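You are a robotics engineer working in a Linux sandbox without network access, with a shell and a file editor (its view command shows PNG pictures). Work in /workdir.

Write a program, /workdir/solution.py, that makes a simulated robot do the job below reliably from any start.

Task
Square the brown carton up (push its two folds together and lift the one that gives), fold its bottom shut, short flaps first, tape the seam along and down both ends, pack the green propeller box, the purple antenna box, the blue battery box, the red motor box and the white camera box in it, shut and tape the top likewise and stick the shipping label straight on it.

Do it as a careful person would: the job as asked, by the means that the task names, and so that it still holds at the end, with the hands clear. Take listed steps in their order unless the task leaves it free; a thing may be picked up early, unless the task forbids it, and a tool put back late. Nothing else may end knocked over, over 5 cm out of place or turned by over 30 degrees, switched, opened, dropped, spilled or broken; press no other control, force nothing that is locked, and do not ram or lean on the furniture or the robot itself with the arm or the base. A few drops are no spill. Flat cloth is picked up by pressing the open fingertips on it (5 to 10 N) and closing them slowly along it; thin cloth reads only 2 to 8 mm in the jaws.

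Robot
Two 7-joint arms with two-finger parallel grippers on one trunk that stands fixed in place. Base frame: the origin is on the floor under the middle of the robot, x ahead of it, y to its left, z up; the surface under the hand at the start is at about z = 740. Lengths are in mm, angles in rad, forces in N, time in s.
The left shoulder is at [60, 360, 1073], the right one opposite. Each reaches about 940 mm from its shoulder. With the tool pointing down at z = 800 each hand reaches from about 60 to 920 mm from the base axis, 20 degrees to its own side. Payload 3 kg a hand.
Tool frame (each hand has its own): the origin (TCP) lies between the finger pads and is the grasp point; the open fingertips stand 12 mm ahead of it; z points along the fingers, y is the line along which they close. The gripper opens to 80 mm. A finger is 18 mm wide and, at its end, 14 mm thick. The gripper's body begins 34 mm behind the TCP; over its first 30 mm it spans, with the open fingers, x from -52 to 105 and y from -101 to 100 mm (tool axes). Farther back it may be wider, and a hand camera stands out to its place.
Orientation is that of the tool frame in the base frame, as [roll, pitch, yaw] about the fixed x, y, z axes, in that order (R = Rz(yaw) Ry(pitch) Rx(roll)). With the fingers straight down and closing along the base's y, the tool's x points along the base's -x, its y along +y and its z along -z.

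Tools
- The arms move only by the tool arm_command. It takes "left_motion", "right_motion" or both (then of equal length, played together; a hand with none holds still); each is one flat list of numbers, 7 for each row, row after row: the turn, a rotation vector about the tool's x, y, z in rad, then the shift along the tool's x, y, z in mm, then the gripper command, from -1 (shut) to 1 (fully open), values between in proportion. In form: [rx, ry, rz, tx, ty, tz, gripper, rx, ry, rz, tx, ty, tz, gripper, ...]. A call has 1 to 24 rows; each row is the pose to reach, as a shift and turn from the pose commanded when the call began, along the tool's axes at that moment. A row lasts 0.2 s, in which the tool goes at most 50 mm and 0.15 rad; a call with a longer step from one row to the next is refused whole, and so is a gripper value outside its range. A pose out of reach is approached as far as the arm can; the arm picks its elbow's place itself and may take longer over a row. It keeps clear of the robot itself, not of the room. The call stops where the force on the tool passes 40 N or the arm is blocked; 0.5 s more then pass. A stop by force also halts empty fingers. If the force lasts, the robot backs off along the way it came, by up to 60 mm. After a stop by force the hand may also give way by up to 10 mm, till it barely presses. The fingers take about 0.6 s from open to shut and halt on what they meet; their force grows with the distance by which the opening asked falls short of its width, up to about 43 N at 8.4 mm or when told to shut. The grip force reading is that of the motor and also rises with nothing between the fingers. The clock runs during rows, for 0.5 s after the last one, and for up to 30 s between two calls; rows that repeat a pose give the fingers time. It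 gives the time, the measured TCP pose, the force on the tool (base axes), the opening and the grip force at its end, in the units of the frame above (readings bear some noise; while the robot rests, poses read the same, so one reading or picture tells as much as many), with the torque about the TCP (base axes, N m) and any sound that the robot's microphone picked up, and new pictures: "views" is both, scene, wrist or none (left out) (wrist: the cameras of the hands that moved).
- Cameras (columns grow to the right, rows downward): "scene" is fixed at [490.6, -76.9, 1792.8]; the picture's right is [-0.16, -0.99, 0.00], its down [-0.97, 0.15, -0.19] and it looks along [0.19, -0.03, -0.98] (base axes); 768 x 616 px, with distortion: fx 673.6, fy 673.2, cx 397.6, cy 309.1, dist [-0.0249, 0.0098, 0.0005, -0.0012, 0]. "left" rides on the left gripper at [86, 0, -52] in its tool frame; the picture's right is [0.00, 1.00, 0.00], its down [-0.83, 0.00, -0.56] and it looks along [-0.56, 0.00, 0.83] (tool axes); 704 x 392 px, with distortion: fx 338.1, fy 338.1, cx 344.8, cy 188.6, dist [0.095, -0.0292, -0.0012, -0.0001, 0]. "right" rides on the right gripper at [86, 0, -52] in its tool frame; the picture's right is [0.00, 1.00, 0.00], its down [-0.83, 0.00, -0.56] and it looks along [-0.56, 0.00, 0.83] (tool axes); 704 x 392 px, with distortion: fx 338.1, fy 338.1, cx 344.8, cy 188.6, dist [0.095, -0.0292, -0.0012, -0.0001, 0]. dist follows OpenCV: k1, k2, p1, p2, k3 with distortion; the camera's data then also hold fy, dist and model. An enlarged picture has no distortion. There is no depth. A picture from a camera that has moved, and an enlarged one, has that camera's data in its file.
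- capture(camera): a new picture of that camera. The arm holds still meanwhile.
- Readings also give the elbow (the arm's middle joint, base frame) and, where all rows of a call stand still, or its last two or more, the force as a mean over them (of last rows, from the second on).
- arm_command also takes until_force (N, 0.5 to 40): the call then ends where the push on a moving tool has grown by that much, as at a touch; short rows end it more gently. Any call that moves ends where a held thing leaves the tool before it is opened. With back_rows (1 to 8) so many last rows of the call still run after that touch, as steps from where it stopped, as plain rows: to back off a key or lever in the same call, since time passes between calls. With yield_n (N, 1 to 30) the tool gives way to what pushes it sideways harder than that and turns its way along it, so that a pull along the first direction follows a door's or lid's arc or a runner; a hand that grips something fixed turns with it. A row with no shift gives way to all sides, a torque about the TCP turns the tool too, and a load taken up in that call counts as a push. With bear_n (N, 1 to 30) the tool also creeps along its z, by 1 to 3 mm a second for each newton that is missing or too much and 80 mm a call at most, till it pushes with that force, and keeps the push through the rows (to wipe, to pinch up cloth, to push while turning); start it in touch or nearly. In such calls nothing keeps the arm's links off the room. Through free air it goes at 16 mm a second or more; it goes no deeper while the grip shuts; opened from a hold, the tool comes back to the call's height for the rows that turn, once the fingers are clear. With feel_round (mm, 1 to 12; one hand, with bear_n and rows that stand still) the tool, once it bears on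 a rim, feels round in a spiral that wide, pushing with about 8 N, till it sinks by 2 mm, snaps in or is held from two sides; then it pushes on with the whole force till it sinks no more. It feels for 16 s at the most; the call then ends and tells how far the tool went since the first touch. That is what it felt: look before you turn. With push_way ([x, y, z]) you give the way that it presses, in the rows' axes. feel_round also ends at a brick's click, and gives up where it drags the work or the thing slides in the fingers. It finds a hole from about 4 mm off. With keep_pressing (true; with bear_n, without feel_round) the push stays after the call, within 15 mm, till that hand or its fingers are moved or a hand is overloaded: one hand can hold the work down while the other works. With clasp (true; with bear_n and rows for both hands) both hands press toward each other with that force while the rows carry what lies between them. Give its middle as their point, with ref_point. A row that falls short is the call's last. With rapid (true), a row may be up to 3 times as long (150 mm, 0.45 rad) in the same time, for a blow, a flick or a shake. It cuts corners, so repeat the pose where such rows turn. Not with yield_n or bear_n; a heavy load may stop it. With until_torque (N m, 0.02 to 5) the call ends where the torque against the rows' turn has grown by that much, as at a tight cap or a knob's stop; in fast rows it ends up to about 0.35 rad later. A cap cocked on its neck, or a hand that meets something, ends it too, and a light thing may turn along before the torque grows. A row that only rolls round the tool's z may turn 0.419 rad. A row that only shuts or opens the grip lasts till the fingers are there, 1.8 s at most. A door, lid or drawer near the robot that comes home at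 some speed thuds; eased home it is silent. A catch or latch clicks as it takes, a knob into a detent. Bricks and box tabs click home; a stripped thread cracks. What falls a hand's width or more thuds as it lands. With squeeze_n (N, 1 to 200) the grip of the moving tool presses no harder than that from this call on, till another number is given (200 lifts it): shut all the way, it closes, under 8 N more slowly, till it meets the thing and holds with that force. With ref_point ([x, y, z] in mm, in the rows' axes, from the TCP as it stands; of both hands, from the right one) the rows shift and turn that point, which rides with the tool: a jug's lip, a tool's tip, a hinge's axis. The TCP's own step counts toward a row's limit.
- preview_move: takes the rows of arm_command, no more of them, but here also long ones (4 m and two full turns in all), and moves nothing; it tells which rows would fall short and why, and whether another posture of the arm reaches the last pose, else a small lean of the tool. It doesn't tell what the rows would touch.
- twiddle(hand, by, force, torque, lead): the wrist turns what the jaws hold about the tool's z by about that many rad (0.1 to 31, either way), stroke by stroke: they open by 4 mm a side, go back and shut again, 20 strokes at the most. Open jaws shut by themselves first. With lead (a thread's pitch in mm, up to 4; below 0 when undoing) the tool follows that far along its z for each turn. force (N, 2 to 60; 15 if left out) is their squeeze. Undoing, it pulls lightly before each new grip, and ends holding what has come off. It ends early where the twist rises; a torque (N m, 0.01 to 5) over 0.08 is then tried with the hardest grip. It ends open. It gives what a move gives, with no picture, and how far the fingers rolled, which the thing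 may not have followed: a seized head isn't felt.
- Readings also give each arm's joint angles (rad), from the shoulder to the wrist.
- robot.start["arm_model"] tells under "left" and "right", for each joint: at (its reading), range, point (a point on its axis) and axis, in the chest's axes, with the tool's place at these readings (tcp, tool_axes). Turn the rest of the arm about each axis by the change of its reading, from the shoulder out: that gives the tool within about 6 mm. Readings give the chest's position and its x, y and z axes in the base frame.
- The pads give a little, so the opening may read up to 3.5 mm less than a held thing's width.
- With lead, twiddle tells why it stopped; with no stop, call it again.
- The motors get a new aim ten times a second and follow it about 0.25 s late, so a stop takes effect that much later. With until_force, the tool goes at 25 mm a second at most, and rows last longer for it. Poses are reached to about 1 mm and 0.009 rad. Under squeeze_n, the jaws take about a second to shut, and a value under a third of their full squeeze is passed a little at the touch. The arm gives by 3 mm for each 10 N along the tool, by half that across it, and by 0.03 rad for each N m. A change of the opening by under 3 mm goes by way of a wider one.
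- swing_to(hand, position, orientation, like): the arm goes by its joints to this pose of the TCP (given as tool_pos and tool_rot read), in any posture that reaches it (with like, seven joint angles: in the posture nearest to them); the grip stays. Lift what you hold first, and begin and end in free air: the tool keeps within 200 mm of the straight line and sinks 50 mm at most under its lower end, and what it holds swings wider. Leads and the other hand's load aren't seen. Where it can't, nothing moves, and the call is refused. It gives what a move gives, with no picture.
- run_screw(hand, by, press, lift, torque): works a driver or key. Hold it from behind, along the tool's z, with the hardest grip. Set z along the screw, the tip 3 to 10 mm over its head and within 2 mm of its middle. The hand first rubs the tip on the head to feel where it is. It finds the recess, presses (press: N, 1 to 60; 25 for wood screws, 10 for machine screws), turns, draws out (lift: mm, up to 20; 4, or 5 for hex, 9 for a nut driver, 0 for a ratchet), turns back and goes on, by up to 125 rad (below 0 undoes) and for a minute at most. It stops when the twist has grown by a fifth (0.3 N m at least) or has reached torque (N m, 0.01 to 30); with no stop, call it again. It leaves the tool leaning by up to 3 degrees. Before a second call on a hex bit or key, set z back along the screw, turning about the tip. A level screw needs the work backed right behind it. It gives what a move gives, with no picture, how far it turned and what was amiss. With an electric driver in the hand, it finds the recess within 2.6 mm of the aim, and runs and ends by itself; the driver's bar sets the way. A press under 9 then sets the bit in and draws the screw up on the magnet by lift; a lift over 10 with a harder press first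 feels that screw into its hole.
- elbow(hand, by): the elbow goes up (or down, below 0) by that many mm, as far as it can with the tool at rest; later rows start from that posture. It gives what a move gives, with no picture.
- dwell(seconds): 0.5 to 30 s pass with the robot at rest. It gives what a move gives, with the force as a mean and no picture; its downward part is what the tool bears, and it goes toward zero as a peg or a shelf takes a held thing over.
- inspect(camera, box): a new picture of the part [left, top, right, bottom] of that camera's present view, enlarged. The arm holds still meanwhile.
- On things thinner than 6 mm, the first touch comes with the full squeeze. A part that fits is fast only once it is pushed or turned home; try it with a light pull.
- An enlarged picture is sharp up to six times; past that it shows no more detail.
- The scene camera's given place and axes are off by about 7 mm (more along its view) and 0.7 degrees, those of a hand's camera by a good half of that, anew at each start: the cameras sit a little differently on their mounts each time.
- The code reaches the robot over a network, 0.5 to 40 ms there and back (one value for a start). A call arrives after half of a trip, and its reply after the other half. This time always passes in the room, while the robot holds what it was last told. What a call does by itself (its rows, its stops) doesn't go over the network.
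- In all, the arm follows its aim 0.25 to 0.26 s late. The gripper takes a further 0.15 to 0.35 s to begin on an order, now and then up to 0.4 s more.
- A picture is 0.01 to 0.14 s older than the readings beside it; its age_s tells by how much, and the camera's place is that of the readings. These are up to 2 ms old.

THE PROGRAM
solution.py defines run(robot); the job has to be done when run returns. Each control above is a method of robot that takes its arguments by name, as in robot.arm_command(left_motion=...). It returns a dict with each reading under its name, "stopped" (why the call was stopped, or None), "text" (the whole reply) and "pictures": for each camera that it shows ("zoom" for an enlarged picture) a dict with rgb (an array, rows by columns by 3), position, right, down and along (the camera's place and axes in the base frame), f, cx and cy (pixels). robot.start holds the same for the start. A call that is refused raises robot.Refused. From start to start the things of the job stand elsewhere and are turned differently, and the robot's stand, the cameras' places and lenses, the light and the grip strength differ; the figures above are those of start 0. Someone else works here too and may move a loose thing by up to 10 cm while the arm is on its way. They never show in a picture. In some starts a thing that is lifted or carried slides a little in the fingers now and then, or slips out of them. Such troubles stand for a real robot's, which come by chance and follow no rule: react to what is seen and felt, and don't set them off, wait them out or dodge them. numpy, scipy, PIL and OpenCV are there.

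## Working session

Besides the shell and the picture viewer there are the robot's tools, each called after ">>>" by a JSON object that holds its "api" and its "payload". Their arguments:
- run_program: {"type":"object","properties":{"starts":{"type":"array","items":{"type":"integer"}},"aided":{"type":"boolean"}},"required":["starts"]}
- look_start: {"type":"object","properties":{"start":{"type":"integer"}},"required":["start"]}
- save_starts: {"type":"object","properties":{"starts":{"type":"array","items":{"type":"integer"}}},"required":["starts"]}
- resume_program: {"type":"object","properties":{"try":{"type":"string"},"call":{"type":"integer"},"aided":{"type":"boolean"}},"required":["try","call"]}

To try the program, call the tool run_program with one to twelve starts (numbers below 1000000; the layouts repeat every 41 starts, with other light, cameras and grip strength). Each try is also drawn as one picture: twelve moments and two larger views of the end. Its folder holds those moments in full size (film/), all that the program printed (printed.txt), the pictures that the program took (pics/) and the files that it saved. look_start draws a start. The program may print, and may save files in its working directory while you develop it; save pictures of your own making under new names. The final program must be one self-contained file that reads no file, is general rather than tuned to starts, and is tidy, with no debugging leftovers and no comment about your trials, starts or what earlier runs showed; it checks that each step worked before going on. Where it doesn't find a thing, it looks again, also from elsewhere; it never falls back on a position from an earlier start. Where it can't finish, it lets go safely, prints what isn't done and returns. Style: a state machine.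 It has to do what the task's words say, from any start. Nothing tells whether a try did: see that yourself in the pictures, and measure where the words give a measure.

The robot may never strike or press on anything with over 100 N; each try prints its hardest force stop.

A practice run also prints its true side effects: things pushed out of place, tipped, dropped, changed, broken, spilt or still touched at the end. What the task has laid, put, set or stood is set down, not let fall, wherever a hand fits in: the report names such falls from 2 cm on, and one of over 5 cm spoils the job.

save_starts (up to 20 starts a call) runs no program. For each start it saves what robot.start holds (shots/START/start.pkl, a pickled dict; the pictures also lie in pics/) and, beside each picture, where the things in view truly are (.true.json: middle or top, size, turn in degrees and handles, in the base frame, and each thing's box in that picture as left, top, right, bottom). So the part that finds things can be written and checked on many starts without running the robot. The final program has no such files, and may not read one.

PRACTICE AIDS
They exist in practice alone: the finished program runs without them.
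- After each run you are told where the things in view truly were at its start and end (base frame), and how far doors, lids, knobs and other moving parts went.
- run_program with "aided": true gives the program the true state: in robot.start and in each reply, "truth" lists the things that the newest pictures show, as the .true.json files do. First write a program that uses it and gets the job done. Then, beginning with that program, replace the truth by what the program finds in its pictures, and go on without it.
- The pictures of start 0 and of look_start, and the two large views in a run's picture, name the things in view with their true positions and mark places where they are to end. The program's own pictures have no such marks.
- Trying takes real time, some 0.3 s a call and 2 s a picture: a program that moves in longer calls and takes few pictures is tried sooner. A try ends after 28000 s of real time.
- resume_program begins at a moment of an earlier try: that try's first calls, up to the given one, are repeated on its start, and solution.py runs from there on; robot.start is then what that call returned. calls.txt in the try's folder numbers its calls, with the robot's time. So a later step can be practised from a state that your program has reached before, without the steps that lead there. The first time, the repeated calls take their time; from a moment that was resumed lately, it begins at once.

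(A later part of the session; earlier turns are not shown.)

>>> {"api": "resume_program", "payload": {"try": "runs/032_start21", "call": 254, "aided": true}}

```text
start 21: the program ran to its end; ended at 500 s after 37 calls; force stops 5, the hardest at 54 N; side effects: order gun is still touched; order camera was dropped, not set down; green propeller box was let fall 3 cm into its place; purple antenna box was let fall 3 cm into its place; blue battery box was let fall 3 cm into its place; red motor box was let fall 4 cm into its place; picture: runs/033_start21/film.png
truly, at the start (base frame, mm): brown carton middle [638.0, -160.0, 742.0], turned -90.0 degrees; green propeller box middle [617.0, 77.0, 752.0], turned 122.0 degrees; brown carton inside top [593.0, -160.0, 818.0], turned -90.0 degrees; purple antenna box middle [625.0, 169.0, 753.0], turned 80.0 degrees; blue battery box middle [382.0, 27.0, 756.0], turned -137.0 degrees; red motor box middle [518.0, 18.0, 757.0], turned -85.0 degrees; white camera box middle [620.0, -10.0, 756.0], turned -17.0 degrees; shipping label middle [775.0, 52.0, 815.0], turned -67.0 degrees; brown carton back wall middle [639.0, -310.0, 751.0], turned to 178.0 degrees (shut 90.0, open 0.0); brown carton back bottom flap middle [550.0, -310.0, 751.0], turned to 0.0 degrees (shut 90.0, open 0.0); brown carton back top flap middle [728.0, -309.0, 751.0], turned to 0.0 degrees (shut 90.0, open 0.0); folded orange t-shirt middle [635.0, 353.0, 792.0], turned -90.0 degrees; brown carton front bottom flap middle [549.0, -160.0, 742.0], turned to 0.0 degrees (shut 90.0, open 0.0); brown carton left wall middle [638.0, -130.0, 748.0], turned to 2.0 degrees (shut 90.0, open 0.0); red tape gun middle [625.0, -505.0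, 769.0], turned 19.0 degrees; brown carton left bottom flap middle [553.0, -130.0, 748.0], turned to 0.0 degrees (shut 90.0, open 0.0)
truly, at the end (base frame, mm): brown carton middle [578.0, -125.0, 792.0], turned 8.0 degrees; green propeller box middle [575.0, -225.0, 759.0], turned 97.0 degrees; brown carton inside top [590.0, -201.0, 748.0], turned 8.0 degrees; purple antenna box middle [579.0, -170.0, 760.0], turned 98.0 degrees; blue battery box middle [594.0, -189.0, 789.0], turned -77.0 degrees; red motor box middle [675.0, -199.0, 769.0], turned -79.0 degrees; white camera box middle [658.0, -158.0, 767.0], turned 9.0 degrees; shipping label middle [775.0, 52.0, 815.0], turned -67.0 degrees; red tape gun middle [623.0, -505.0, 1049.0], turned 19.0 degrees; brown carton front top flap middle [577.0, -114.0, 880.0], turned to -17.2 degrees (shut 90.0, open 0.0); brown carton right top flap middle [663.0, -191.0, 856.0], turned to 63.1 degrees (shut 90.0, open 0.0); brown carton left top flap middle [523.0, -210.0, 846.0], turned to 79.2 degrees (shut 90.0, open 0.0); brown carton back top flap middle [606.0, -291.0, 878.0], turned to -22.0 degrees (shut 90.0, open 0.0); brown carton right wall middle [697.0, -185.0, 792.0], turned to 88.7 degrees (shut 90.0, open 0.0); brown carton left wall middle [486.0, -217.0, 792.0], turned to 88.7 degrees (shut 90.0, open 0.0); brown carton front bottom flap middle [584.0, -163.0, 742.0], turned to 90.1 degrees (shut 90.0, open 0.0)
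truly, parts that move: brown carton back wall turns from 90 (shut) to 0 (open) degrees: 178 at the start, 91.3 to 178 on the way, 91.3 at the end; brown carton back bottom flap turns from 90 (shut) to 0 (open) degrees: 0 at the start, 0 to 90.1 on the way, 90 at the end; brown carton back top flap turns from 90 (shut) to 0 (open) degrees: 0 at the start, -74.2 to 3.4 on the way, -22 at the end; brown carton front bottom flap turns from 90 (shut) to 0 (open) degrees: 0 at the start, 0 to 90.3 on the way, 90.1 at the end; brown carton left wall turns from 90 (shut) to 0 (open) degrees: 2 at the start, 2 to 88.7 on the way, 88.7 at the end; brown carton left bottom flap turns from 90 (shut) to 0 (open) degrees: 0 at the start, 0 to 90 on the way, 89.8 at the end; brown carton front top flap turns from 90 (shut) to 0 (open) degrees: -75 at the start, -130 to 8.3 on the way, -17.2 at the end; brown carton right top flap turns from 90 (shut) to 0 (open) degrees: -0 at the start, -0 to 115.8 on the way, 63.1 at the end
9.9 -216.5  980.2] F[-0.4  0.7  0.1] T[0.02 0.01 0.01] o80.0 
SNAP   [c [511.0, -118.0, 792.0] y-5 t90] rtf=63.1 ltf=79.3 rw=87.6 lw=87.6 btf=-73.2 ftf=-74.8 rbf=89.8
SNAP   [c [511.0, -118.0, 792.0] y-5 t90] rtf=63.1 ltf=79.3 rw=87.6 lw=87.6 btf=-73.2 ftf=-74.8 rbf=89.8
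[ 507.49 -194.79    0.  ]
(100, 105) t=472.7 L [524.3  -6.6 822.2] F[0.1 0.2 1. ] T[0.02 0.01 0.02] o7.8 R [ 492.4 -384.3  822.2] F[-0.5 -0.6  0. ] T[-0.03  0.03 -0.01] o6.1 
SNAP   [c [511.0, -118.0, 792.0] y-5 t90] ftf=-74.8 btf=-73.2 bw=92.4 fbf=90.1 bbf=90 ltf=79.3 rtf=63.1
(108, 60) t=474.1 L [519.5 -53.1 821.9] F[0.8 0.1 0.2] T[-0.04 -0.04 -0.02] o7.8 R [ 495.7 -334.9  823.3] F[-0.4  0.4  0.5] T[-0.02  0.   -0.01] o6.1 
SNAP   [c [511.0, -118.0, 792.0] y-5 t90] btf=-73.2 ftf=-74.8 bw=92.4 fbf=90.1 bbf=90 ltf=79.3 rtf=63.1 rbf=89.8
(40, 58) t=476.2 L [519.1 -63.1 886.4] F[-0.5  0.3 -0.1] T[ 0.01 -0.02  0.  ] o7.8 R [ 494.8 -326.1  888.1] F[-0.1 -2.  -0.9] T[-0.01  0.    0.03] o6.1 
SNAP   [c [510.0, -116.0, 792.0] y-5 t90] ftf=-38.2 btf=-39.7 bw=92.4 ltf=79.3 rtf=63.1 fbf=90.1 bbf=90 rw=87.6
STOP stopped in row 8 (left hand): the force on the tool passed its limit at 54 
(-90, np.float64(45.0)) t=478.3 L [ 521.  -107.9  900.6] F[-1.   4.6  2.9] T[-0.02  0.06 -0.07] o7.6 R [ 503.  -281.7  900.8] F[-1.1 -3.8  2.2] T[0.06 0.   0.03] o6.5 
SNAP   [c [516.0, -115.0, 792.0] y-5 t90] ftf=8.3 btf=3.3 bw=91.3 rtf=63.1 ltf=79.4 fbf=90.1 bbf=90 rw=88.7
STOP stopped in row 2 (left hand): the force on the tool passed its limit at 44 
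(45, 130) t=479.3 L [ 523.  -108.7  900.1] F[-0.4  2.6  1. ] T[-0.05  0.    0.  ] o7.7 R [ 505.1 -282.6  898.2] F[-1.  -4.8  2.6] T[0.04 0.01 0.02] o6.2 
SNAP   [c [518.0, -116.0, 792.0] y-5 t90] btf=3.4 ftf=8.2 bw=91.3 rtf=63.1 ltf=79.4 bbf=90 fbf=90.1 rw=88.7
SNAP   [c [518.0, -115.0, 792.0] y-5 t90] btf=3.4 ftf=8.2 bw=91.3 rtf=63.1 ltf=79.4 bbf=90 fbf=90.1 rw=88.7
[ 514.49 -191.79    0.  ]
clasp t=483.3 L [522.4 -99.5 811.3] F[-1.7 11.3  2.6] T[-0.07  0.03 -0.18] o59.3 R [ 508.6 -285.3  811.9] F[ 1.6 -9.9 -0.7] T[ 0.01  0.01 -0.07] o60.0 
air t=484.8 L [ 578.4 -109.1  820.4] F[ 0.5  7.6 -1.4] T[-0.02  0.02  0.15] o59.9 R [ 608.1 -292.9  819.1] F[-0.4 -8.  -1.5] T[-0.01 -0.01  0.25] o60.3 
down t=485.8 L [ 578.6 -108.5  811.8] F[ 0.   8.3 -0.3] T[-0.05 -0.13  0.1 ] o59.7 R [ 608.1 -292.5  811.3] F[-1.  -8.7  0.2] T[ 0.01 -0.04  0.24] o60.5 
SNAP   [c [578.0, -125.0, 792.0] y8 t90] btf=-22 ftf=-17.2 rtf=63.1 bw=91.3 ltf=79.2 rw=88.7 lw=88.7
[ 591.86 -200.61    0.  ]
```

```bash
cd /workdir; cat runs/033_start21/printed.txt | cut -c1-220 | head -30; ls runs/033_start21/pics; tail -40 runs/033_start21/calls.txt | cut -c1-150
```

```text
SNAP   [c [510.0, -118.0, 792.0] y-7 t90] ftf=-75 ltf=-1.4 rtf=-0 btf=-73.2 lw=87.6 fbf=90.2 lbf=89.9 bw=92.4
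[ 503.82 -194.62    0.  ]
(-35, 45) t=460.6 L [ 320.1 -172.8  888.1] F[-0.3  0.3  0.6] T[ 0.01  0.   -0.03] o80.0 R [ 686.8 -215.2  888.5] F[-0.2 -0.5 -0.4] T[0.01 0.01 0.01] o80.0 
SNAP   [c [510.0, -118.0, 792.0] y-7 t90] rtf=-0 ltf=-1.4 rw=87.6 lw=87.6 rbf=89.9 lbf=89.9 btf=-73.2 ftf=-75
 left [ 320.1 -172.8  888.1] err [-0.43  3.19 -0.55] F [-0.3  0.3  0.6] op 80.0 q [ 1.91  0.47 -0.69  2.23  1.21  0.21  1.59]
 right [ 686.8 -215.2  888.5] err [-0.3  -1.96 -0.15] F [-0.2 -0.5 -0.4] op 80.0 q [-0.04  0.6   0.19  1.71  0.39  1.03  1.64]
(29, 0) t=463.2 L [ 383.9 -182.7  848.7] F[0.5 0.1 5.4] T[-0.02 -0.3  -0.01] o80.2 R [ 621.8 -205.2  845.6] F[-3.  -0.4  5.9] T[0.03 0.27 0.03] o80.1 
SNAP   [c [507.0, -118.0, 792.0] y-5 t90] rtf=86.8 ltf=80.6 rw=87.6 lw=87.6 rbf=89.9 lbf=89.9 bw=92.4 bbf=90
(22, -26, 10) t=464.6 L [ 377.2 -181.9  825.5] F[ 5.4 -2.2  3.1] T[-0.03 -0.16 -0.02] o80.2 R [ 626.8 -205.1  832.4] F[-17.1   1.3  27.5] T[ 0.02  1.2  -0.02] o80.2 
SNAP   [c [509.0, -118.0, 792.0] y-5 t90] lw=87.6 rw=87.6 rtf=115.8 ltf=138.4 lbf=89.9 rbf=89.8 bw=92.4 bbf=90
STOP stopped in row 4 (right hand): the force on the tool passed its limit at 44
(7, -27, 3) t=465.9 L [ 378.1 -180.2  827.3] F[3.1 0.1 3.2] T[ 0.01 -0.12  0.  ] o80.2 R [ 630.3 -204.9  836.4] F[-2.3  1.   4.9] T[-0.01  0.18  0.02] o80.1 
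SNAP   [c [512.0, -117.0, 792.0] y-5 t90] lw=87.6 rw=87.6 ltf=144.5 rtf=114.5 lbf=89.8 rbf=89.8 bw=92.4 bbf=90
(-60, 140) t=469.7 L [ 292.3 -172.7  981.9] F[ 1.2  0.1 -0.3] T[-0.01  0.05  0.01] o79.6 R [ 709.9 -216.5  980.2] F[-0.4  0.7  0.1] T[0.02 0.01 0.01] o80.0 
SNAP   [c [511.0, -118.0, 792.0] y-5 t90] rtf=63.1 ltf=79.3 rw=87.6 lw=87.6 btf=-73.2 ftf=-74.8 rbf=89.8
SNAP   [c [511.0, -118.0, 792.0] y-5 t90] rtf=63.1 ltf=79.3 rw=87.6 lw=87.6 btf=-73.2 ftf=-74.8 rbf=89.8
[ 507.49 -194.79    0.  ]
(100, 105) t=472.7 L [524.3  -6.6 822.2] F[0.1 0.2 1. ] T[0.02 0.01 0.02] o7.8 R [ 492.4 -384.3  822.2] F[-0.5 -0.6  0. ] T[-0.03  0.03 -0.01] o6.1 
SNAP   [c [511.0, -118.0, 792.0] y-5 t90] ftf=-74.8 btf=-73.2 bw=92.4 fbf=90.1 bbf=90 ltf=79.3 rtf=63.1
(108, 60) t=474.1 L [519.5 -53.1 821.9] F[0.8 0.1 0.2] T[-0.04 -0.04 -0.02] o7.8 R [ 495.7 -334.9  823.3] F[-0.4  0.4  0.5] T[-0.02  0.   -0.01] o6.1 
SNAP   [c [511.0, -118.0, 792.0] y-5 t90] btf=-73.2 ftf=-74.8 bw=92.4 fbf=90.1 bbf=90 ltf=79.3 rtf=63.1 rbf=89.8
(40, 58) t=476.2 L [519.1 -63.1 886.4] F[-0.5  0.3 -0.1] T[ 0.01 -0.02  0.  ] o7.8 R [ 494.8 -326.1  888.1] F[-0.1 -2.  -0.9] T[-0.01  0.    0.03] o6.1 
SNAP   [c [510.0, -116.0, 792.0] y-5 t90] ftf=-38.2 btf=-39.7 bw=92.4 ltf=79.3 rtf=63.1 fbf=90.1 bbf=90 rw=87.6
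STOP stopped in row 8 (left hand): the force on the tool passed its limit at 54 
(-90, np.float64(45.0)) t=478.3 L [ 521.  -107.9  900.6] F[-1.   4.6  2.9] T[-0.02  0.06 -0.07] o7.6 R [ 503.  -281.7  900.8] F[-1.1 -3.8  2.2] T[0.06 0.   0.03] o6.5 
SNAP   [c [516.0, -115.0, 792.0] y-5 t90] ftf=8.3 btf=3.3 bw=91.3 rtf=63.1 ltf=79.4 fbf=90.1 bbf=90 rw=88.7
STOP stopped in row 2 (left hand): the force on the tool passed its limit at 44 
(45, 130) t=479.3 L [ 523.  -108.7  900.1] F[-0.4  2.6  1. ] T[-0.05  0.    0.  ] o7.7 R [ 505.1 -282.6  898.2] F[-1.  -4.8  2.6] T[0.04 0.01 0.02] o6.2 
SNAP   [c [518.0, -116.0, 792.0] y-5 t90] btf=3.4 ftf=8.2 bw=91.3 rtf=63.1 ltf=79.4 bbf=90 fbf=90.1 rw=88.7
SNAP   [c [518.0, -115.0, 792.0] y-5 t90] btf=3.4 ftf=8.2 bw=91.3 rtf=63.1 ltf=79.4 bbf=90 fbf=90.1 rw=88.7
302_scene.json
302_scene.png
303_scene.json
303_scene.png
305_scene.json
305_scene.png
307_scene.json
307_scene.png
309_scene.json
309_scene.png
311_scene.json
311_scene.png
313_scene.json
313_scene.png
314_scene.json
314_scene.png
316_scene.json
316_scene.png
318_scene.json
318_scene.png
320_scene.json
320_scene.png
322_scene.json
322_scene.png
324_scene.json
324_scene.png
325_scene.json
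325_scene.png
332_scene.json
332_scene.png
252 451.8 s capture
253 453.3 s arm_command
254 453.4 s capture
255 453.4 s capture
256 460.6 s arm_command
257 460.6 s capture
258 463.2 s arm_command
259 463.3 s capture
260 464.6 s arm_command
261 464.7 s capture
262 465.9 s arm_command
263 465.9 s capture
264 469.7 s arm_command
265 469.7 s capture
266 469.8 s capture
267 472.7 s arm_command
268 472.8 s capture
269 474.1 s arm_command
270 474.2 s capture
271 476.2 s arm_command
272 476.2 s capture
273 478.3 s arm_command
274 478.3 s capture
275 479.3 s arm_command
276 479.3 s capture
277 479.4 s capture
278 481.2 s arm_command
279 482.0 s arm_command
280 483.3 s arm_command
281 484.8 s arm_command
282 485.8 s arm_command
283 488.9 s arm_command
284 488.9 s capture
285 489.9 s arm_command
286 492.6 s swing_to
287 494.0 s arm_command
288 494.9 s arm_command
289 495.6 s arm_command
290 497.6 s arm_command
291 500.1 s arm_command
```

View /workdir/runs/033_start21/film.png

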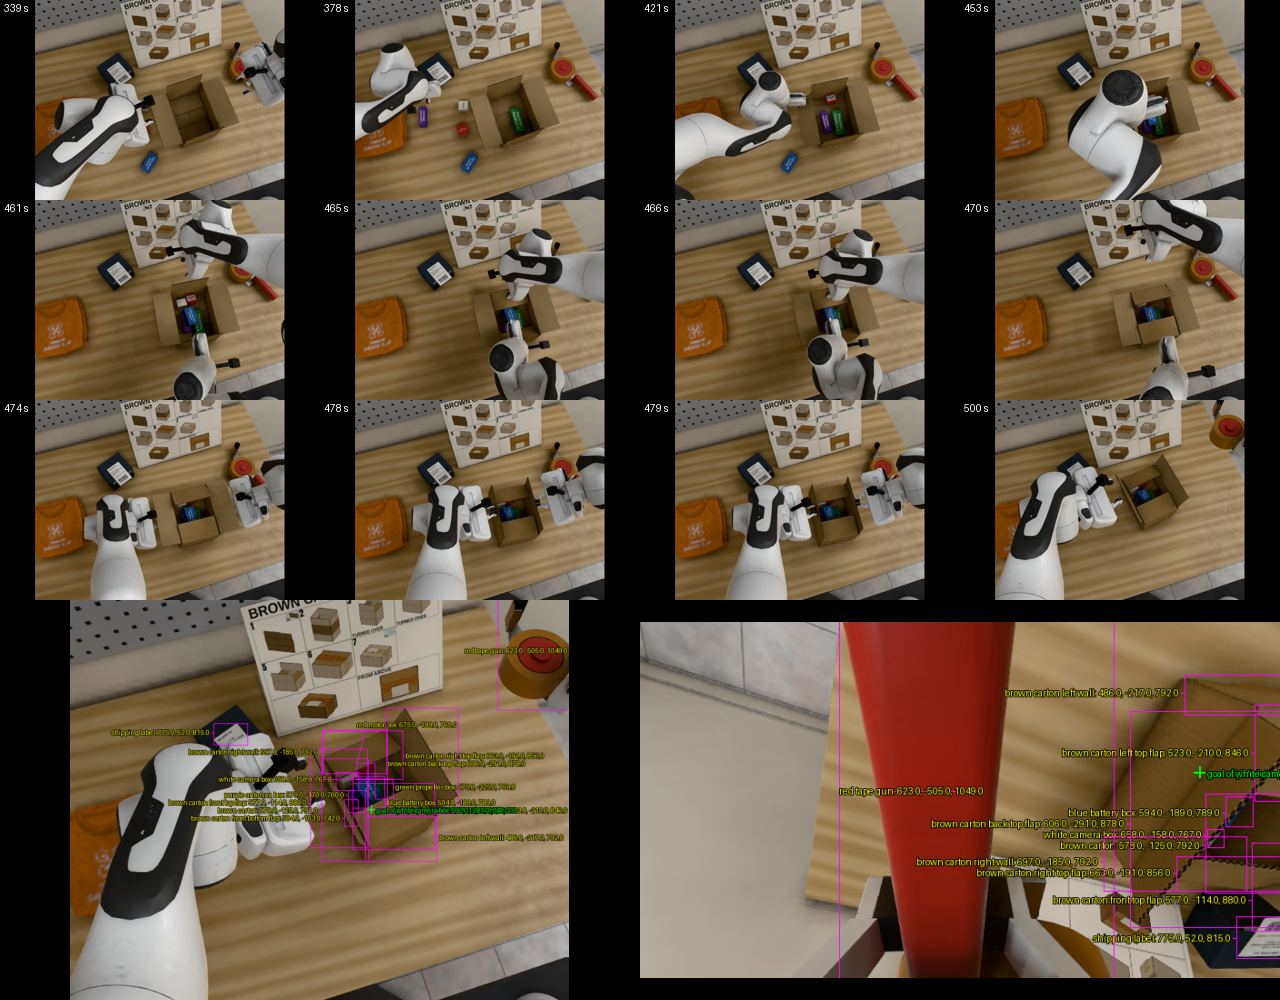

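```bash
cd /workdir; cat dev/e14.py; cut -c1-260 runs/032_start21/printed.txt; cat dev/e6.py dev/e5.py; cat dev/e1.py; sed -n '/^def run/,$p' runs/016_start21/solution.py 2>/dev/null; ls runs/016_start21
```

```text
def run(robot):
    A=Arms(robot)
    c,W=centre(snap(robot)); print(c)
    A.go('right',([420,-480,1080],DOWN,80)); A.go('left',([500,50,1080],DOWN,80))
    lab=np.array([775,52,815.])
    A.go('left',A.look('left',lab+[-110,110,70],lab+[-20,0,0],-Z)); robot.capture(camera='left')
    A.go('left',([500,50,1080],DOWN,80))
    packone(A,'green',(617,77),122,c,W,12,-26,38,18)
    packone(A,'purple',(625,169),80,c,W,12,26,30,22)
    packone(A,'red',(518,18),-85,c,W,48,-22,0,0)
    packone(A,'white',(620,-10),-17,c,W,46,24,0,0)
    packone(A,'blue',(382,27),-137,c,W,12,0,18,0)
    A.go('left',(c+[-50,100,1080],DOWN,80))
    c,W=centre(snap(robot)); print(c)
    topshorts(A,c,W)
    c,W=centre(snap(robot)); print(c)
    raiselongs(A,c,W)
SNAP   [c [509.0, -113.0, 792.0] y1 t90] btf=-74.2 ftf=-75 bw=92.4 rtf=-0 ltf=0 bbf=90.1 fbf=90.3 rw=87.6
[ 513.22 -189.94    0.  ]
STOP stopped in row 19 (left hand): the arm was blocked (hand on something outsi
green t=366.5 L [ 525.6 -216.6 1000.1] F[ 0.3  0.  -1.4] T[-0.01 -0.02 -0.04] o34.8 
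low t=370.6 L [ 525.5 -216.3  810.5] F[0.3 0.2 2. ] T[-0.25 -0.04  0.01] o34.8 
    [([492.0, -217.0, 789.0], 17)]
None
SNAP   [c [509.0, -113.0, 792.0] y1 t90] rtf=-0 btf=-74.2 ltf=0 bw=92.4 ftf=-74.8 rw=87.6 lw=87.6 bbf=90.1
    [('gree', [496.0, -217.0, 759.0], 0), ('purp', [625.0, 169.0, 753.0], 0), ('blue', [382.0, 27.0, 756.0], 0), ('red ', [518.0, 18.0, 757.0], 0), ('whit', [620.0, -10.0, 756.0], 0)]
purple t=386.9 L [ 526.  -163.8  999.7] F[0.1 0.2 0.1] T[0.   0.   0.02] o27.0 
low t=390.9 L [ 526.1 -161.2  813.6] F[0.3 0.1 2. ] T[ 0.11 -0.01  0.04] o27.0 
    [([500.0, -162.0, 789.0], 21)]
None
SNAP   [c [509.0, -113.0, 792.0] y1 t90] rtf=-0 ftf=-75 ltf=0 btf=-74.2 rw=87.6 bw=92.4 lw=87.6 fbf=90.2
    [('gree', [496.0, -217.0, 759.0], 0), ('purp', [506.0, -161.0, 760.0], 0), ('blue', [382.0, 27.0, 756.0], 0), ('red ', [518.0, 18.0, 757.0], 0), ('whit', [620.0, -10.0, 756.0], 0)]
red t=405.7 L [ 563.1 -210.1 1001.1] F[ 0.  -0.6 -0.6] T[ 0.01 -0.01  0.01] o42.5 
low t=409.8 L [ 563.5 -213.7  813.7] F[-0.8 -1.3  1.9] T[-0.24  0.04 -0.05] o42.5 
    [([564.0, -214.0, 796.0], 0)]
None
SNAP   [c [509.0, -129.0, 792.0] y1 t90] rtf=-0 btf=-74.2 ftf=-74.9 rw=87.6 ltf=0 bw=92.4 rbf=89.9 bbf=90
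    [('gree', [495.0, -233.0, 759.0], 0), ('purp', [505.0, -177.0, 760.0], 0), ('blue', [382.0, 27.0, 756.0], 0), ('red ', [573.0, -215.0, 774.0], 35), ('whit', [620.0, -10.0, 756.0], 0)]
white t=425.6 L [ 558.9 -165.3 1000.7] F[-0.7  0.4 -0.4] T[ 0.   -0.01  0.  ] o39.5 
SHORT left 19 [ 0.39  0.88  0.58  1.41 -0.53  1.    1.1 ] time: 428.1 left_tool_pos: [559.8, -168.4, 869.0] left_tool_rot: [-3.14, 0.012, -3.122] left_contact_force: [-4.7, -1.1, 28.2] left_torque: [0.37, -0.22, 0.19] left_opening: 42.0 left_grasp_force: 25.
STOP stopped in row 2 (left hand): the force on the tool changed by as much as w
low t=429.1 L [ 560.4 -170.9  869.1] F[ 0.6 -2.2  4.3] T[0.09 0.05 0.03] o42.2 
    [([560.0, -169.0, 856.0], 14)]
None
SNAP   [c [507.0, -137.0, 792.0] y-11 t90] rtf=0.2 ftf=-74.9 ltf=0 rw=87.6 btf=-73.1 bw=92.4 rbf=89.9 lw=87.6
    [('gree', [474.0, -233.0, 759.0], 0), ('purp', [494.0, -181.0, 760.0], 0), ('blue', [382.0, 27.0, 756.0], 0), ('red ', [555.0, -227.0, 774.0], 33), ('whit', [574.0, -176.0, 767.0], 90)]
blue t=445.3 L [ 525.3 -189.3 1000.2] F[ 0.7  0.2 -1.7] T[ 0.03 -0.02 -0.01] o37.7 
STOP stopped in row 8 (left hand): the force on the tool changed by as much as w
low t=449.5 L [ 527.2 -187.7  820.6] F[-1.  -0.2 -0.4] T[ 0.   -0.02  0.01] o37.7 
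    [([510.0, -188.0, 804.0], 1)]
None
SNAP   [c [507.0, -130.0, 792.0] y-9 t90] rtf=0.2 ftf=-75 ltf=0 btf=-73.1 rw=87.6 bw=92.4 lw=87.6 rbf=89.9
    [('gree', [476.0, -228.0, 759.0], 0), ('purp', [495.0, -175.0, 760.0], 0), ('blue', [510.0, -186.0, 793.0], 6), ('red ', [564.0, -219.0, 764.0], 0), ('whit', [575.0, -168.0, 767.0], 90)]
SNAP   [c [507.0, -130.0, 792.0] y-9 t90] ftf=-75 ltf=0 rtf=0.2 btf=-73.1 lw=87.6 rw=87.6 bw=92.4 fbf=90.2 lbf=89.9
Traceback (most recent call last):
  File "solution.py", line 256, in run
    c,W=centre(snap(robot)); print(c)
        ~~~~~~^^^^^^^^^^^^^
  File "solution.py", line 131, in centre
    v=t['c']; W=rot(Z,v['yaw']); c=np.array(t['c inside']['top'],float); c[2]=0
                                            ~^^^^^^^^^^^^
KeyError: 'c inside'
def shorts(A,c,W):
    def P(h,i,z,roll=15):
        s=SG[h]
        return tip(c+W@np.array([0,s*(106.8-i),z]),W@rot(X,-roll*s)@DOWN,0,-s*40)+(80,)
    def to(seq,**kw):
        A.both([P('left',*q) for q in seq],[P('right',*q) for q in seq],**kw); Fs(A,str(seq[-1])); return snap(A.r)
    to([(29,60)]); to([(29,30)]); A.show()
    to([(29,-15),(24,-30,10)],keep=True,step=8)
    for i in (18,14,10,7): to([(i,-32,np.interp(i,[7,24],[2,10]))],keep=True,step=6)
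    to([(20,-25,10),(29,-10),(29,20),(20,100),(-60,120)],keep=True,step=15)
def longs(A,c,W):
    def P(h,th,r,off=0,up=0,y0=5,a=42,op=50):
        s=SG[h]; t=np.radians(th)
        d=np.array([-s*np.sin(t),0,np.cos(t)]); n=np.array([s*np.cos(t),0,np.sin(t)])
        return tip(c+W@(X*s*76.8+Y*s*y0+Z*(4+up)+d*r+n*(1.8+off)),W@side(h,a),-9,op/2+14)+(op,)
    def to(seq,**kw):
        A.both([P('left',*q) for q in seq],[P('right',*q) for q in seq],**kw); Fs(A,str(seq[-1])); t=snap(A.r); return t
    to([(0,60,30,90,90),(0,60,25,40)])
    to([(0,60,15)]); A.show()
    to([(0,60,10)])
    for th in (10,20,35,50,70,85,90):
        t=to([(th-d,np.interp(th,[0,50,90],[60,55,42])) for d in (8,4,0)],keep=True,step=15)
        if A.last['stopped'] or abs(A.force('left')[0])>12: break
    if th>60: to([(70,45),(50,55),(30,58),(10,60,5),(0,60,20,40,60)],keep=True,step=15)
    else: to([(0,60,20),(0,60,20,40,60)])
def run(robot):
    A=Arms(robot); Fs(A)
    c=np.array([519.5,-193.5,913]); W=np.eye(3)
    shorts(A,c,W)
    longs(A,c,W)
def turn(A,c0,W0,c1,W1,z0,z1):
    # c0: contact centre at start, c1: at end
    def P(h,c,gap,psi,W,op=60):
        return tip(c+W@Y*SG[h]*(108.6+gap),W@side(h,68,psi),9)+(op,)
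    def to(seq,**kw): A.both([P('left',*q) for q in seq],[P('right',*q) for q in seq],**kw)
    A.both([(A.pose('left')[0]+[0,20,150],None)],[(A.pose('right')[0]+[0,-20,100],None)])
    to([(c0+[0,0,150],50,-45,W0),(c0,30,-45,W0)])
    to([(c0,20,-45,W0)])
    to([(c0,-4,-45,W0)],step=6,keep=True); Fs(A,'clasp')
    up=np.array([0,0,70.]); sl=Slerp([0,1],Rot.from_matrix([W0,W1]))
    to([(c0+up+(c1-c0)*t,-4,-45+90*t,sl(t).as_matrix()) for t in np.linspace(0,1,14)]+[(c1+[0,0,10],-4,45,W1)],keep=True)
    to([(c1,-4,45,W1)],keep=True,step=4); Fs(A,'down')
    to([(c1,20,45,W1),(c1+[0,0,150],80,45,W1)],keep=True,step=20)
def shorts(A,c,W,depth):
    def P(h,i,z):
        s=SG[h]
        return tip(c+W@np.array([0,s*(106.8-i),z]),W@rot(X,-15*s)@DOWN,0,-s*40)+(80,)
    def to(seq,**kw):
        A.both([P('left',*q) for q in seq],[P('right',*q) for q in seq],**kw); Fs(A,str(seq[-1])); return snap(A.r)
    to([(-60,120),(-40,45)]); A.show()
    to([(-25,45)])
    to([(0,42),(20,32),(29,15),(29,0)],keep=True,step=12); A.show()
    for z in range(-10,-depth-1,-5): to([(29,z)],keep=True,step=6)
    to([(29,20),(20,100),(-60,120)],keep=True,step=20)
def run(robot):
    A=Arms(robot); Fs(A)
    turn(A,np.array([459,-196.5,860.]),rot(Z,3),np.array([520+41,-196.5,865.5]),np.eye(3),0,0)
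    t=snap(robot)
    c=(np.array(t['c left wall']['centre'])+t['c right wall']['centre'])/2; c[2]=913; W=rot(Z,t['c']['yaw']+90); print(c)
    shorts(A,c,W,30)
RR=rot(Z,90)@DOWN
def folds(c,th,level,pre):
    a=np.radians(th); full=np.arctan2(150*np.sin(a),210+150*np.cos(a)); ph=full*level
    H=c+[0,-105,3.6+np.interp(th,[10,60],[0,3])]
    L=H+210*np.array([0,np.cos(ph),np.sin(ph)]); R=H+150*np.array([0,-np.cos(a-ph),np.sin(a-ph)])
    u=unit(R-L); el=th-np.degrees(ph)
    tl=np.clip(el-15,8,np.interp(L[2]-740,[15,70],[45,75])); tr=np.interp(th,[10,60],[8,30])
    return tip(L+u*pre,rot(X,-tl)@RR,9),tip(R-u*pre,rot(X,tr)@RR,-9)
def run(robot):
    A=Arms(robot)
    c=np.array([461,-183,740.])
    def to(seq,**kw):
        P=[folds(c,th,lv,np.interp(th,[8,25,40],[9,2,0])) for th,lv in seq]
        A.both([p[0] for p in P],[p[1] for p in P],step=12,turn=.08,**kw)
    def F(tag):
        r=robot.dwell(seconds=3); print(tag,np.array(r['left_contact_force']),np.array(r['right_contact_force'])); snap(robot)
    to([(t,1) for t in range(125,131,5)]); F('130')
    robot.dwell(seconds=25); F('130 later')
    to([(t,1) for t in range(125,109,-5)],keep=True); F('110')
    for k in range(3):
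        to([(t,1) for t in list(range(115,135,5))+[133]+list(range(130,109,-5))],keep=True)
    F('110')
    to([(105,.8),(105,.6),(105,.4),(105,.3)],keep=True); F('105')
    p=A.cmd['right'][0];q=A.cmd['left'][0]
    A.go('right',(p+[0,-30,0],None),(p+[0,-50,20],None),(p+[0,-100,50],None),step=5); snap(robot)
    A.go('left',(q+[0,25,10],None),(q+[0,45,100],None),step=5); snap(robot)
    robot.dwell(seconds=25);snap(robot)
def run(robot):
    A=Arms(robot)
    c=np.array([461,-183,740.]); hl,hr,D=4,8.5,11
    lf=c+[0,105,0]; rf=c+[0,-255,0]
    RL=rot(X,-8)@RR; RQ=rot(X,8)@RR
    A.both([tip(lf+[0,6,hl+5],RL,9)+(50,)],[tip(rf+[0,-6,hr+5],RQ,-9)+(50,)])
    A.both([tip(lf+[0,3,hl],RL,9)],[tip(rf+[0,-3,hr],RQ,-9)])
    A.both([tip(lf+[0,2,hl],RL,9)],[tip(rf+[0,-2,hr],RQ,-9)])
    def to(seq):
        P=[folds(c,th,lv,np.interp(th,[8,25,40],[9,2,0])) for th,lv in seq]
        A.both([p[0] for p in P],[p[1] for p in P],keep=True,step=12,turn=.08); Fs(A,str(seq[-1])); snap(robot)
    to([(2,0),(2,0),(5,0),(8,0),(11,0),(15,0)])
    to([(t,min(1,(t-15)/30)) for t in range(20,61,5)])
    to([(t,1) for t in range(65,91,5)])
    to([(t,1) for t in range(95,121,5)])
    to([(t,1) for t in range(125,136,5)])
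    to([(t,1) for t in range(130,109,-5)])
    to([(105,.8),(105,.6),(100,.4),(100,.3)])
    to([(95,.2),(90,.2),(85,.1)])
    p=A.cmd['right'][0];q=A.cmd['left'][0]
    A.both([(q+[0,25,10],None),(q+[0,45,100],None)],[(p+[0,-50,20],None),(p+[0,-100,50],None)],step=10); snap(robot)
calls.txt
film
film.png
pics
printed.txt
solution.py
```

```bash
cd /workdir; cat dev/e13.py; tail -32 runs/031_start21/calls.txt | tr '\n' ';'; echo; tail -22 runs/031_start21/printed.txt | cut -c1-170; cat dev/kin.py; cat dev/cam.py
```

```text
def run(robot):
    A=Arms(robot); A.grip['right']=-1; A.grip['left']=1
    c,W=centre(snap(robot)); print(c)
    tape(A,c,W,919,held=True)
    putgun(A,(625,-505),19)
    c,W=centre(snap(robot,keys=['gun']))
    A.go('right',A.look('right',c+[190,-120,1060],c+[100,0,890],-Z)); robot.capture(camera='right')
    A.go('right',(c+[50,-250,1100],DOWN))
    flip(A,c,W,(510,-190),np.eye(3),-1)
    c,W=centre(snap(robot)); print(c)
    openlongs(A,c,W)
155 283.4 s arm_command;156 288.8 s arm_command;157 290.9 s arm_command;158 291.6 s arm_command;159 293.8 s arm_command;160 296.5 s arm_command;161 296.6 s capture;162 299.4 s arm_command;163 299.4 s capture;164 301.8 s arm_command;165 306.7 s swing_to;166 310.4 s swing_to;167 311.9 s arm_command;168 312.6 s arm_command;169 314.0 s arm_command;170 319.3 s arm_command;171 322.3 s arm_command;172 322.3 s capture;173 323.9 s arm_command;174 325.0 s arm_command;175 328.1 s arm_command;176 328.2 s capture;177 330.0 s arm_command;178 330.0 s capture;179 330.8 s arm_command;180 330.8 s capture;181 333.4 s arm_command;182 333.4 s capture;183 335.2 s arm_command;184 335.2 s capture;185 337.8 s arm_command;186 337.8 s capture;
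STOP stopped in row 8 (right hand): the force on the tool changed by as much as 
gun down t=293.8 R [ 582.7 -536.1  769.2] F[ 0.6  0.8 -2.4] T[-0.22  0.18 -0.02] o21.8 
SNAP   [c [585.0, -123.0, 866.0] y-172 t90] [red tape gun [623.0, -504.0, 769.0] y19 t0] fbf=90.3 lbf=90.3 bw=92.4 rbf=93.7 bbf=90.2 lw=87.6 ftf=1.4 rw=87.6
SHORT right 110 [-0.28  1.25  0.38  0.42  0.17  2.24  0.46] time: 299.4 left_tool_pos: [577.0, 22.7, 1051.0] left_tool_rot: [-3.137, -1.133, -1.441] left_contact_force: [
 left [583.7 -87.5 857. ] err [ 0.04  0.59 -0.36] F [-0.1  1.  -0.4] op 59.6 q [ 0.22  0.68  0.46  1.87  1.67  0.47 -2.44]
 right [ 614.1 -309.6  857.2] err [-0.61 -0.59 -0.16] F [-0.2 -1.   0.6] op 59.6 q [-0.33  0.58  0.18  1.96  0.92  1.22 -2.49]
clasp t=314.0 L [ 585.  -106.4  859.8] F[-0.6  6.4 -0.3] T[ 0.02  0.   -0.05] o59.7 R [ 612.7 -291.5  857.2] F[ 1.1 -6.1  0.2] T[0.   0.02 0.11] o59.8 
air t=322.3 L [511.4 -96.5 931.4] F[ 0.7  8.5 -0.3] T[-0.05  0.03  0.01] o59.7 R [ 511.6 -282.8  930.7] F[-2.1 -8.9 -0.9] T[ 0.03 -0.03  0.32] o60.5 
SNAP   [c [513.0, -113.0, 911.0] y0 t91] bw=92.4 btf=1.2 ftf=1.1 fbf=90.3 bbf=90.2 lbf=90 rbf=90.5 lw=87.6 rw=87.6 ltf=0 rtf=-0
down t=325.0 L [509.8 -97.3 815.8] F[3.  7.3 0.3] T[-0.07  0.03  0.08] o59.7 R [ 510.3 -283.9  813.7] F[-1.4 -6.2  3.1] T[0.1  0.12 0.21] o60.0 
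SNAP   [c [510.0, -113.0, 792.0] y1 t90] ftf=1.1 btf=1.2 ltf=0 rtf=-0 bw=92.4 lw=87.6 rw=87.6 fbf=90.3 bbf=90.1 lbf=90
[ 514.22 -189.94    0.  ]
(0, 95) t=330.0 L [ 513.5 -125.1  949.4] F[-0.8  0.   0.2] T[0.02 0.   0.03] o39.7 R [ 516.4 -252.9  945.3] F[-0.9  0.7  0.8] T[-0.02  0.   -0.07] o40.0 
SNAP   [c [510.0, -113.0, 792.0] y1 t90] btf=1.2 ftf=1.1 rtf=-0 ltf=0 bw=92.4 rw=87.6 lw=87.6 bbf=90.1 fbf=90.3 rbf=90.4 lbf=90
(0, 68) t=330.8 L [ 513.6 -124.2  921.1] F[-1.5  1.   7.4] T[ 0.1  -0.11  0.  ] o39.4 R [ 513.6 -254.7  921.1] F[-2.8  1.6  5.4] T[-0.05  0.17 -0.06] o40.3 
SNAP   [c [510.0, -113.0, 792.0] y1 t90] btf=-0.6 ftf=-0.3 bw=92.4 ltf=0 rtf=-0 lw=87.6 rw=87.6 bbf=90.1 fbf=90.3 rbf=90.3 lbf=90
(90, np.float64(54.0)) t=333.4 L [508.8 -48.5 860.2] F[-0.4  0.2  4.5] T[ 0.02  0.01 -0.02] o39.4 R [ 514.5 -329.8  862.5] F[-1.4  0.1  3.8] T[ 0.01 -0.01  0.04] o39.7 
SNAP   [c [508.0, -112.0, 792.0] y1 t90] ftf=-89.4 btf=-87.4 bw=92.4 fbf=90.3 bbf=90.1 ltf=0 rtf=-0 lw=87.6 rw=87.6 lbf=90
(150, 54) t=335.2 L [509.7 -71.7 807.9] F[0.8 2.9 4.5] T[-0.09  0.03 -0.01] o39.4 R [ 513.1 -308.7  809.7] F[ 0.2 -4.4  2.2] T[ 0.01 -0.03 -0.01] o39.7 
SNAP   [c [508.0, -112.0, 792.0] y1 t90] ftf=-148.1 btf=-144 bw=92.4 fbf=90.3 bbf=90.1 lbf=90 rbf=90.3 lw=87.6 rw=87.6 ltf=0
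(40, 150) t=337.8 L [512.6 -15.8 974.6] F[ 0.7 -0.5 -0.2] T[-0.04  0.05 -0.02] o39.7 R [ 516.3 -362.4  975.5] F[ 0.5  0.1 -0.1] T[0.03 0.   0.05] o39.7 
SNAP   [c [509.0, -112.0, 792.0] y1 t90] btf=-74.8 ftf=-77.1 bw=92.4 rtf=-0 ltf=0 fbf=90.3 bbf=90.1 rw=87.6 lw=87.6
import numpy as np,pickle
exec(open('/workdir/dev/base0.py').read())
M=pickle.load(open('/workdir/shots/0/start.pkl','rb'))['arm_model']
def rod(a,t):
    K=np.array([[0,-a[2],a[1]],[a[2],0,-a[0]],[-a[1],a[0],0]]); return np.eye(3)+np.sin(t)*K+(1-np.cos(t))*K@K
class K:
    def __init__(s,h):
        m=M[h]; s.at=np.array(m['at']); s.rng=np.array(m['range']); s.pt=np.array(m['point'])+[0,0,1073]; s.ax=np.array([unit(a) for a in m['axis']]); s.tcp=np.array(m['tcp'])+[0,0,1073]; s.R=np.array(m['tool_axes']).T
        s.mid=s.rng.mean(1); s.half=np.diff(s.rng)[:,0]/2
    def fk(s,q):
        R=np.eye(3);t=np.zeros(3);P=[];A=[]
        for i in range(7):
            P.append(R@s.pt[i]+t);A.append(R@s.ax[i]); r=rod(s.ax[i],q[i]-s.at[i]); t=t+R@(s.pt[i]-r@s.pt[i]); R=R@r
        return R@s.tcp+t,R@s.R,np.array(P),np.array(A)
    def ik(s,p,R,q,n=40,null=.05):
        q=np.array(q,float)
        for k in range(n):
            t,Q,P,A=s.fk(q); e=np.r_[(p-t)/300,Rot.from_matrix(R@Q.T).as_rotvec()]
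            J=np.vstack([np.cross(A,t-P).T/300,A.T]); Ji=J.T@np.linalg.inv(J@J.T+1e-3*np.eye(6))
            u=(q-s.mid)/s.half; g=-null*(u**7*3+u*.1)
            d=Ji@e+(np.eye(7)-Ji@J)@g*(k<n-3); d*=min(1,.3/np.abs(d).max())
            q=np.clip(q+d,s.rng[:,0],s.rng[:,1])
        t,Q,P,A=s.fk(q); return q,np.linalg.norm(p-t)+100*np.linalg.norm(Rot.from_matrix(R@Q.T).as_rotvec())
    def margin(s,q): return np.minimum(q-s.rng[:,0],s.rng[:,1]-q).min()
    def plan(s,poses,tries=25,top=3,seed=0):
        rg=np.random.default_rng(seed); res=[]
        for k in range(tries):
            q=s.at if k==0 else s.mid+s.half*rg.uniform(-.7,.7,7)
            q,e=s.ik(*poses[0][:2],q,60)
            if e>1: continue
            Qs=[q]
            for w in poses[1:]:
                q,e=s.ik(*w[:2],q,10,.03)
                if e>3: break
                Qs.append(q)
            else:
                el=min(s.fk(q)[2][3][2] for q in Qs)
                if el>950: res.append((min(s.margin(q) for q in Qs),el,min(s.fk(q)[2][4][2] for q in Qs),Qs))
        res.sort(key=lambda r:-r[0]); out=[]
        for r in res:
            if all(np.abs(r[3][0]-o[3][0]).max()>.6 for o in out): out.append(r)
        for r in out[:top]: print('  margin %.2f elbowz %d wristz %d'%r[:3],r[3][0],'->',r[3][len(r[3])//2],'->',r[3][-1])
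        if not out: print('  none')
        return out
KK={h:K(h) for h in('left','right')}
import numpy as np, cv2, json
def load(f):
    c=json.load(open(f.replace('.png','.json'))); c={k:(np.array(v) if isinstance(v,list) else v) for k,v in c.items()}
    c['rgb']=cv2.imread(f)[...,::-1].copy(); return c
def proj(c,P):
    P=np.asarray(P,float)-c['position']; z=P@c['along']; x=P@c['right']/z; y=P@c['down']/z
    if 'dist' in c:
        k1,k2,p1,p2,k3=c['dist']; r=x*x+y*y; g=1+k1*r+k2*r*r+k3*r**3
        x,y=x*g+2*p1*x*y+p2*(r+2*x*x),y*g+p1*(r+2*y*y)+2*p2*x*y
    return np.stack([c['cx']+c['f']*x,c['cy']+c.get('fy',c['f'])*y],-1)
def ortho(c,o,a,b,ra,rb,s=3,grid=10):
    A,B=np.meshgrid(np.arange(ra[0],ra[1],1/s),np.arange(rb[1],rb[0],-1/s))
    uv=proj(c,np.array(o,float)+A[...,None]*np.array(a)+B[...,None]*np.array(b)).astype(np.float32)
    im=cv2.remap(c['rgb'],uv[...,0],uv[...,1],cv2.INTER_CUBIC)[...,::-1].copy()
    if grid:
        for x in range(int(np.ceil(ra[0]/grid))*grid,ra[1],grid):
            for y in range(int(np.ceil(rb[0]/grid))*grid,rb[1],grid):
                cv2.circle(im,(int((x-ra[0])*s),int((rb[1]-y)*s)),2 if x%50==0 and y%50==0 else 1,(255,255,0),-1)
            if x%(2*grid)==0: cv2.putText(im,str(x),(int((x-ra[0])*s)-10,14),0,.4,(0,255,255),1)
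        for y in range(int(np.ceil(rb[0]/grid))*grid,rb[1],grid):
            if y%(2*grid)==0: cv2.putText(im,str(y),(2,int((rb[1]-y)*s)+4),0,.4,(0,255,255),1)
    return im
```

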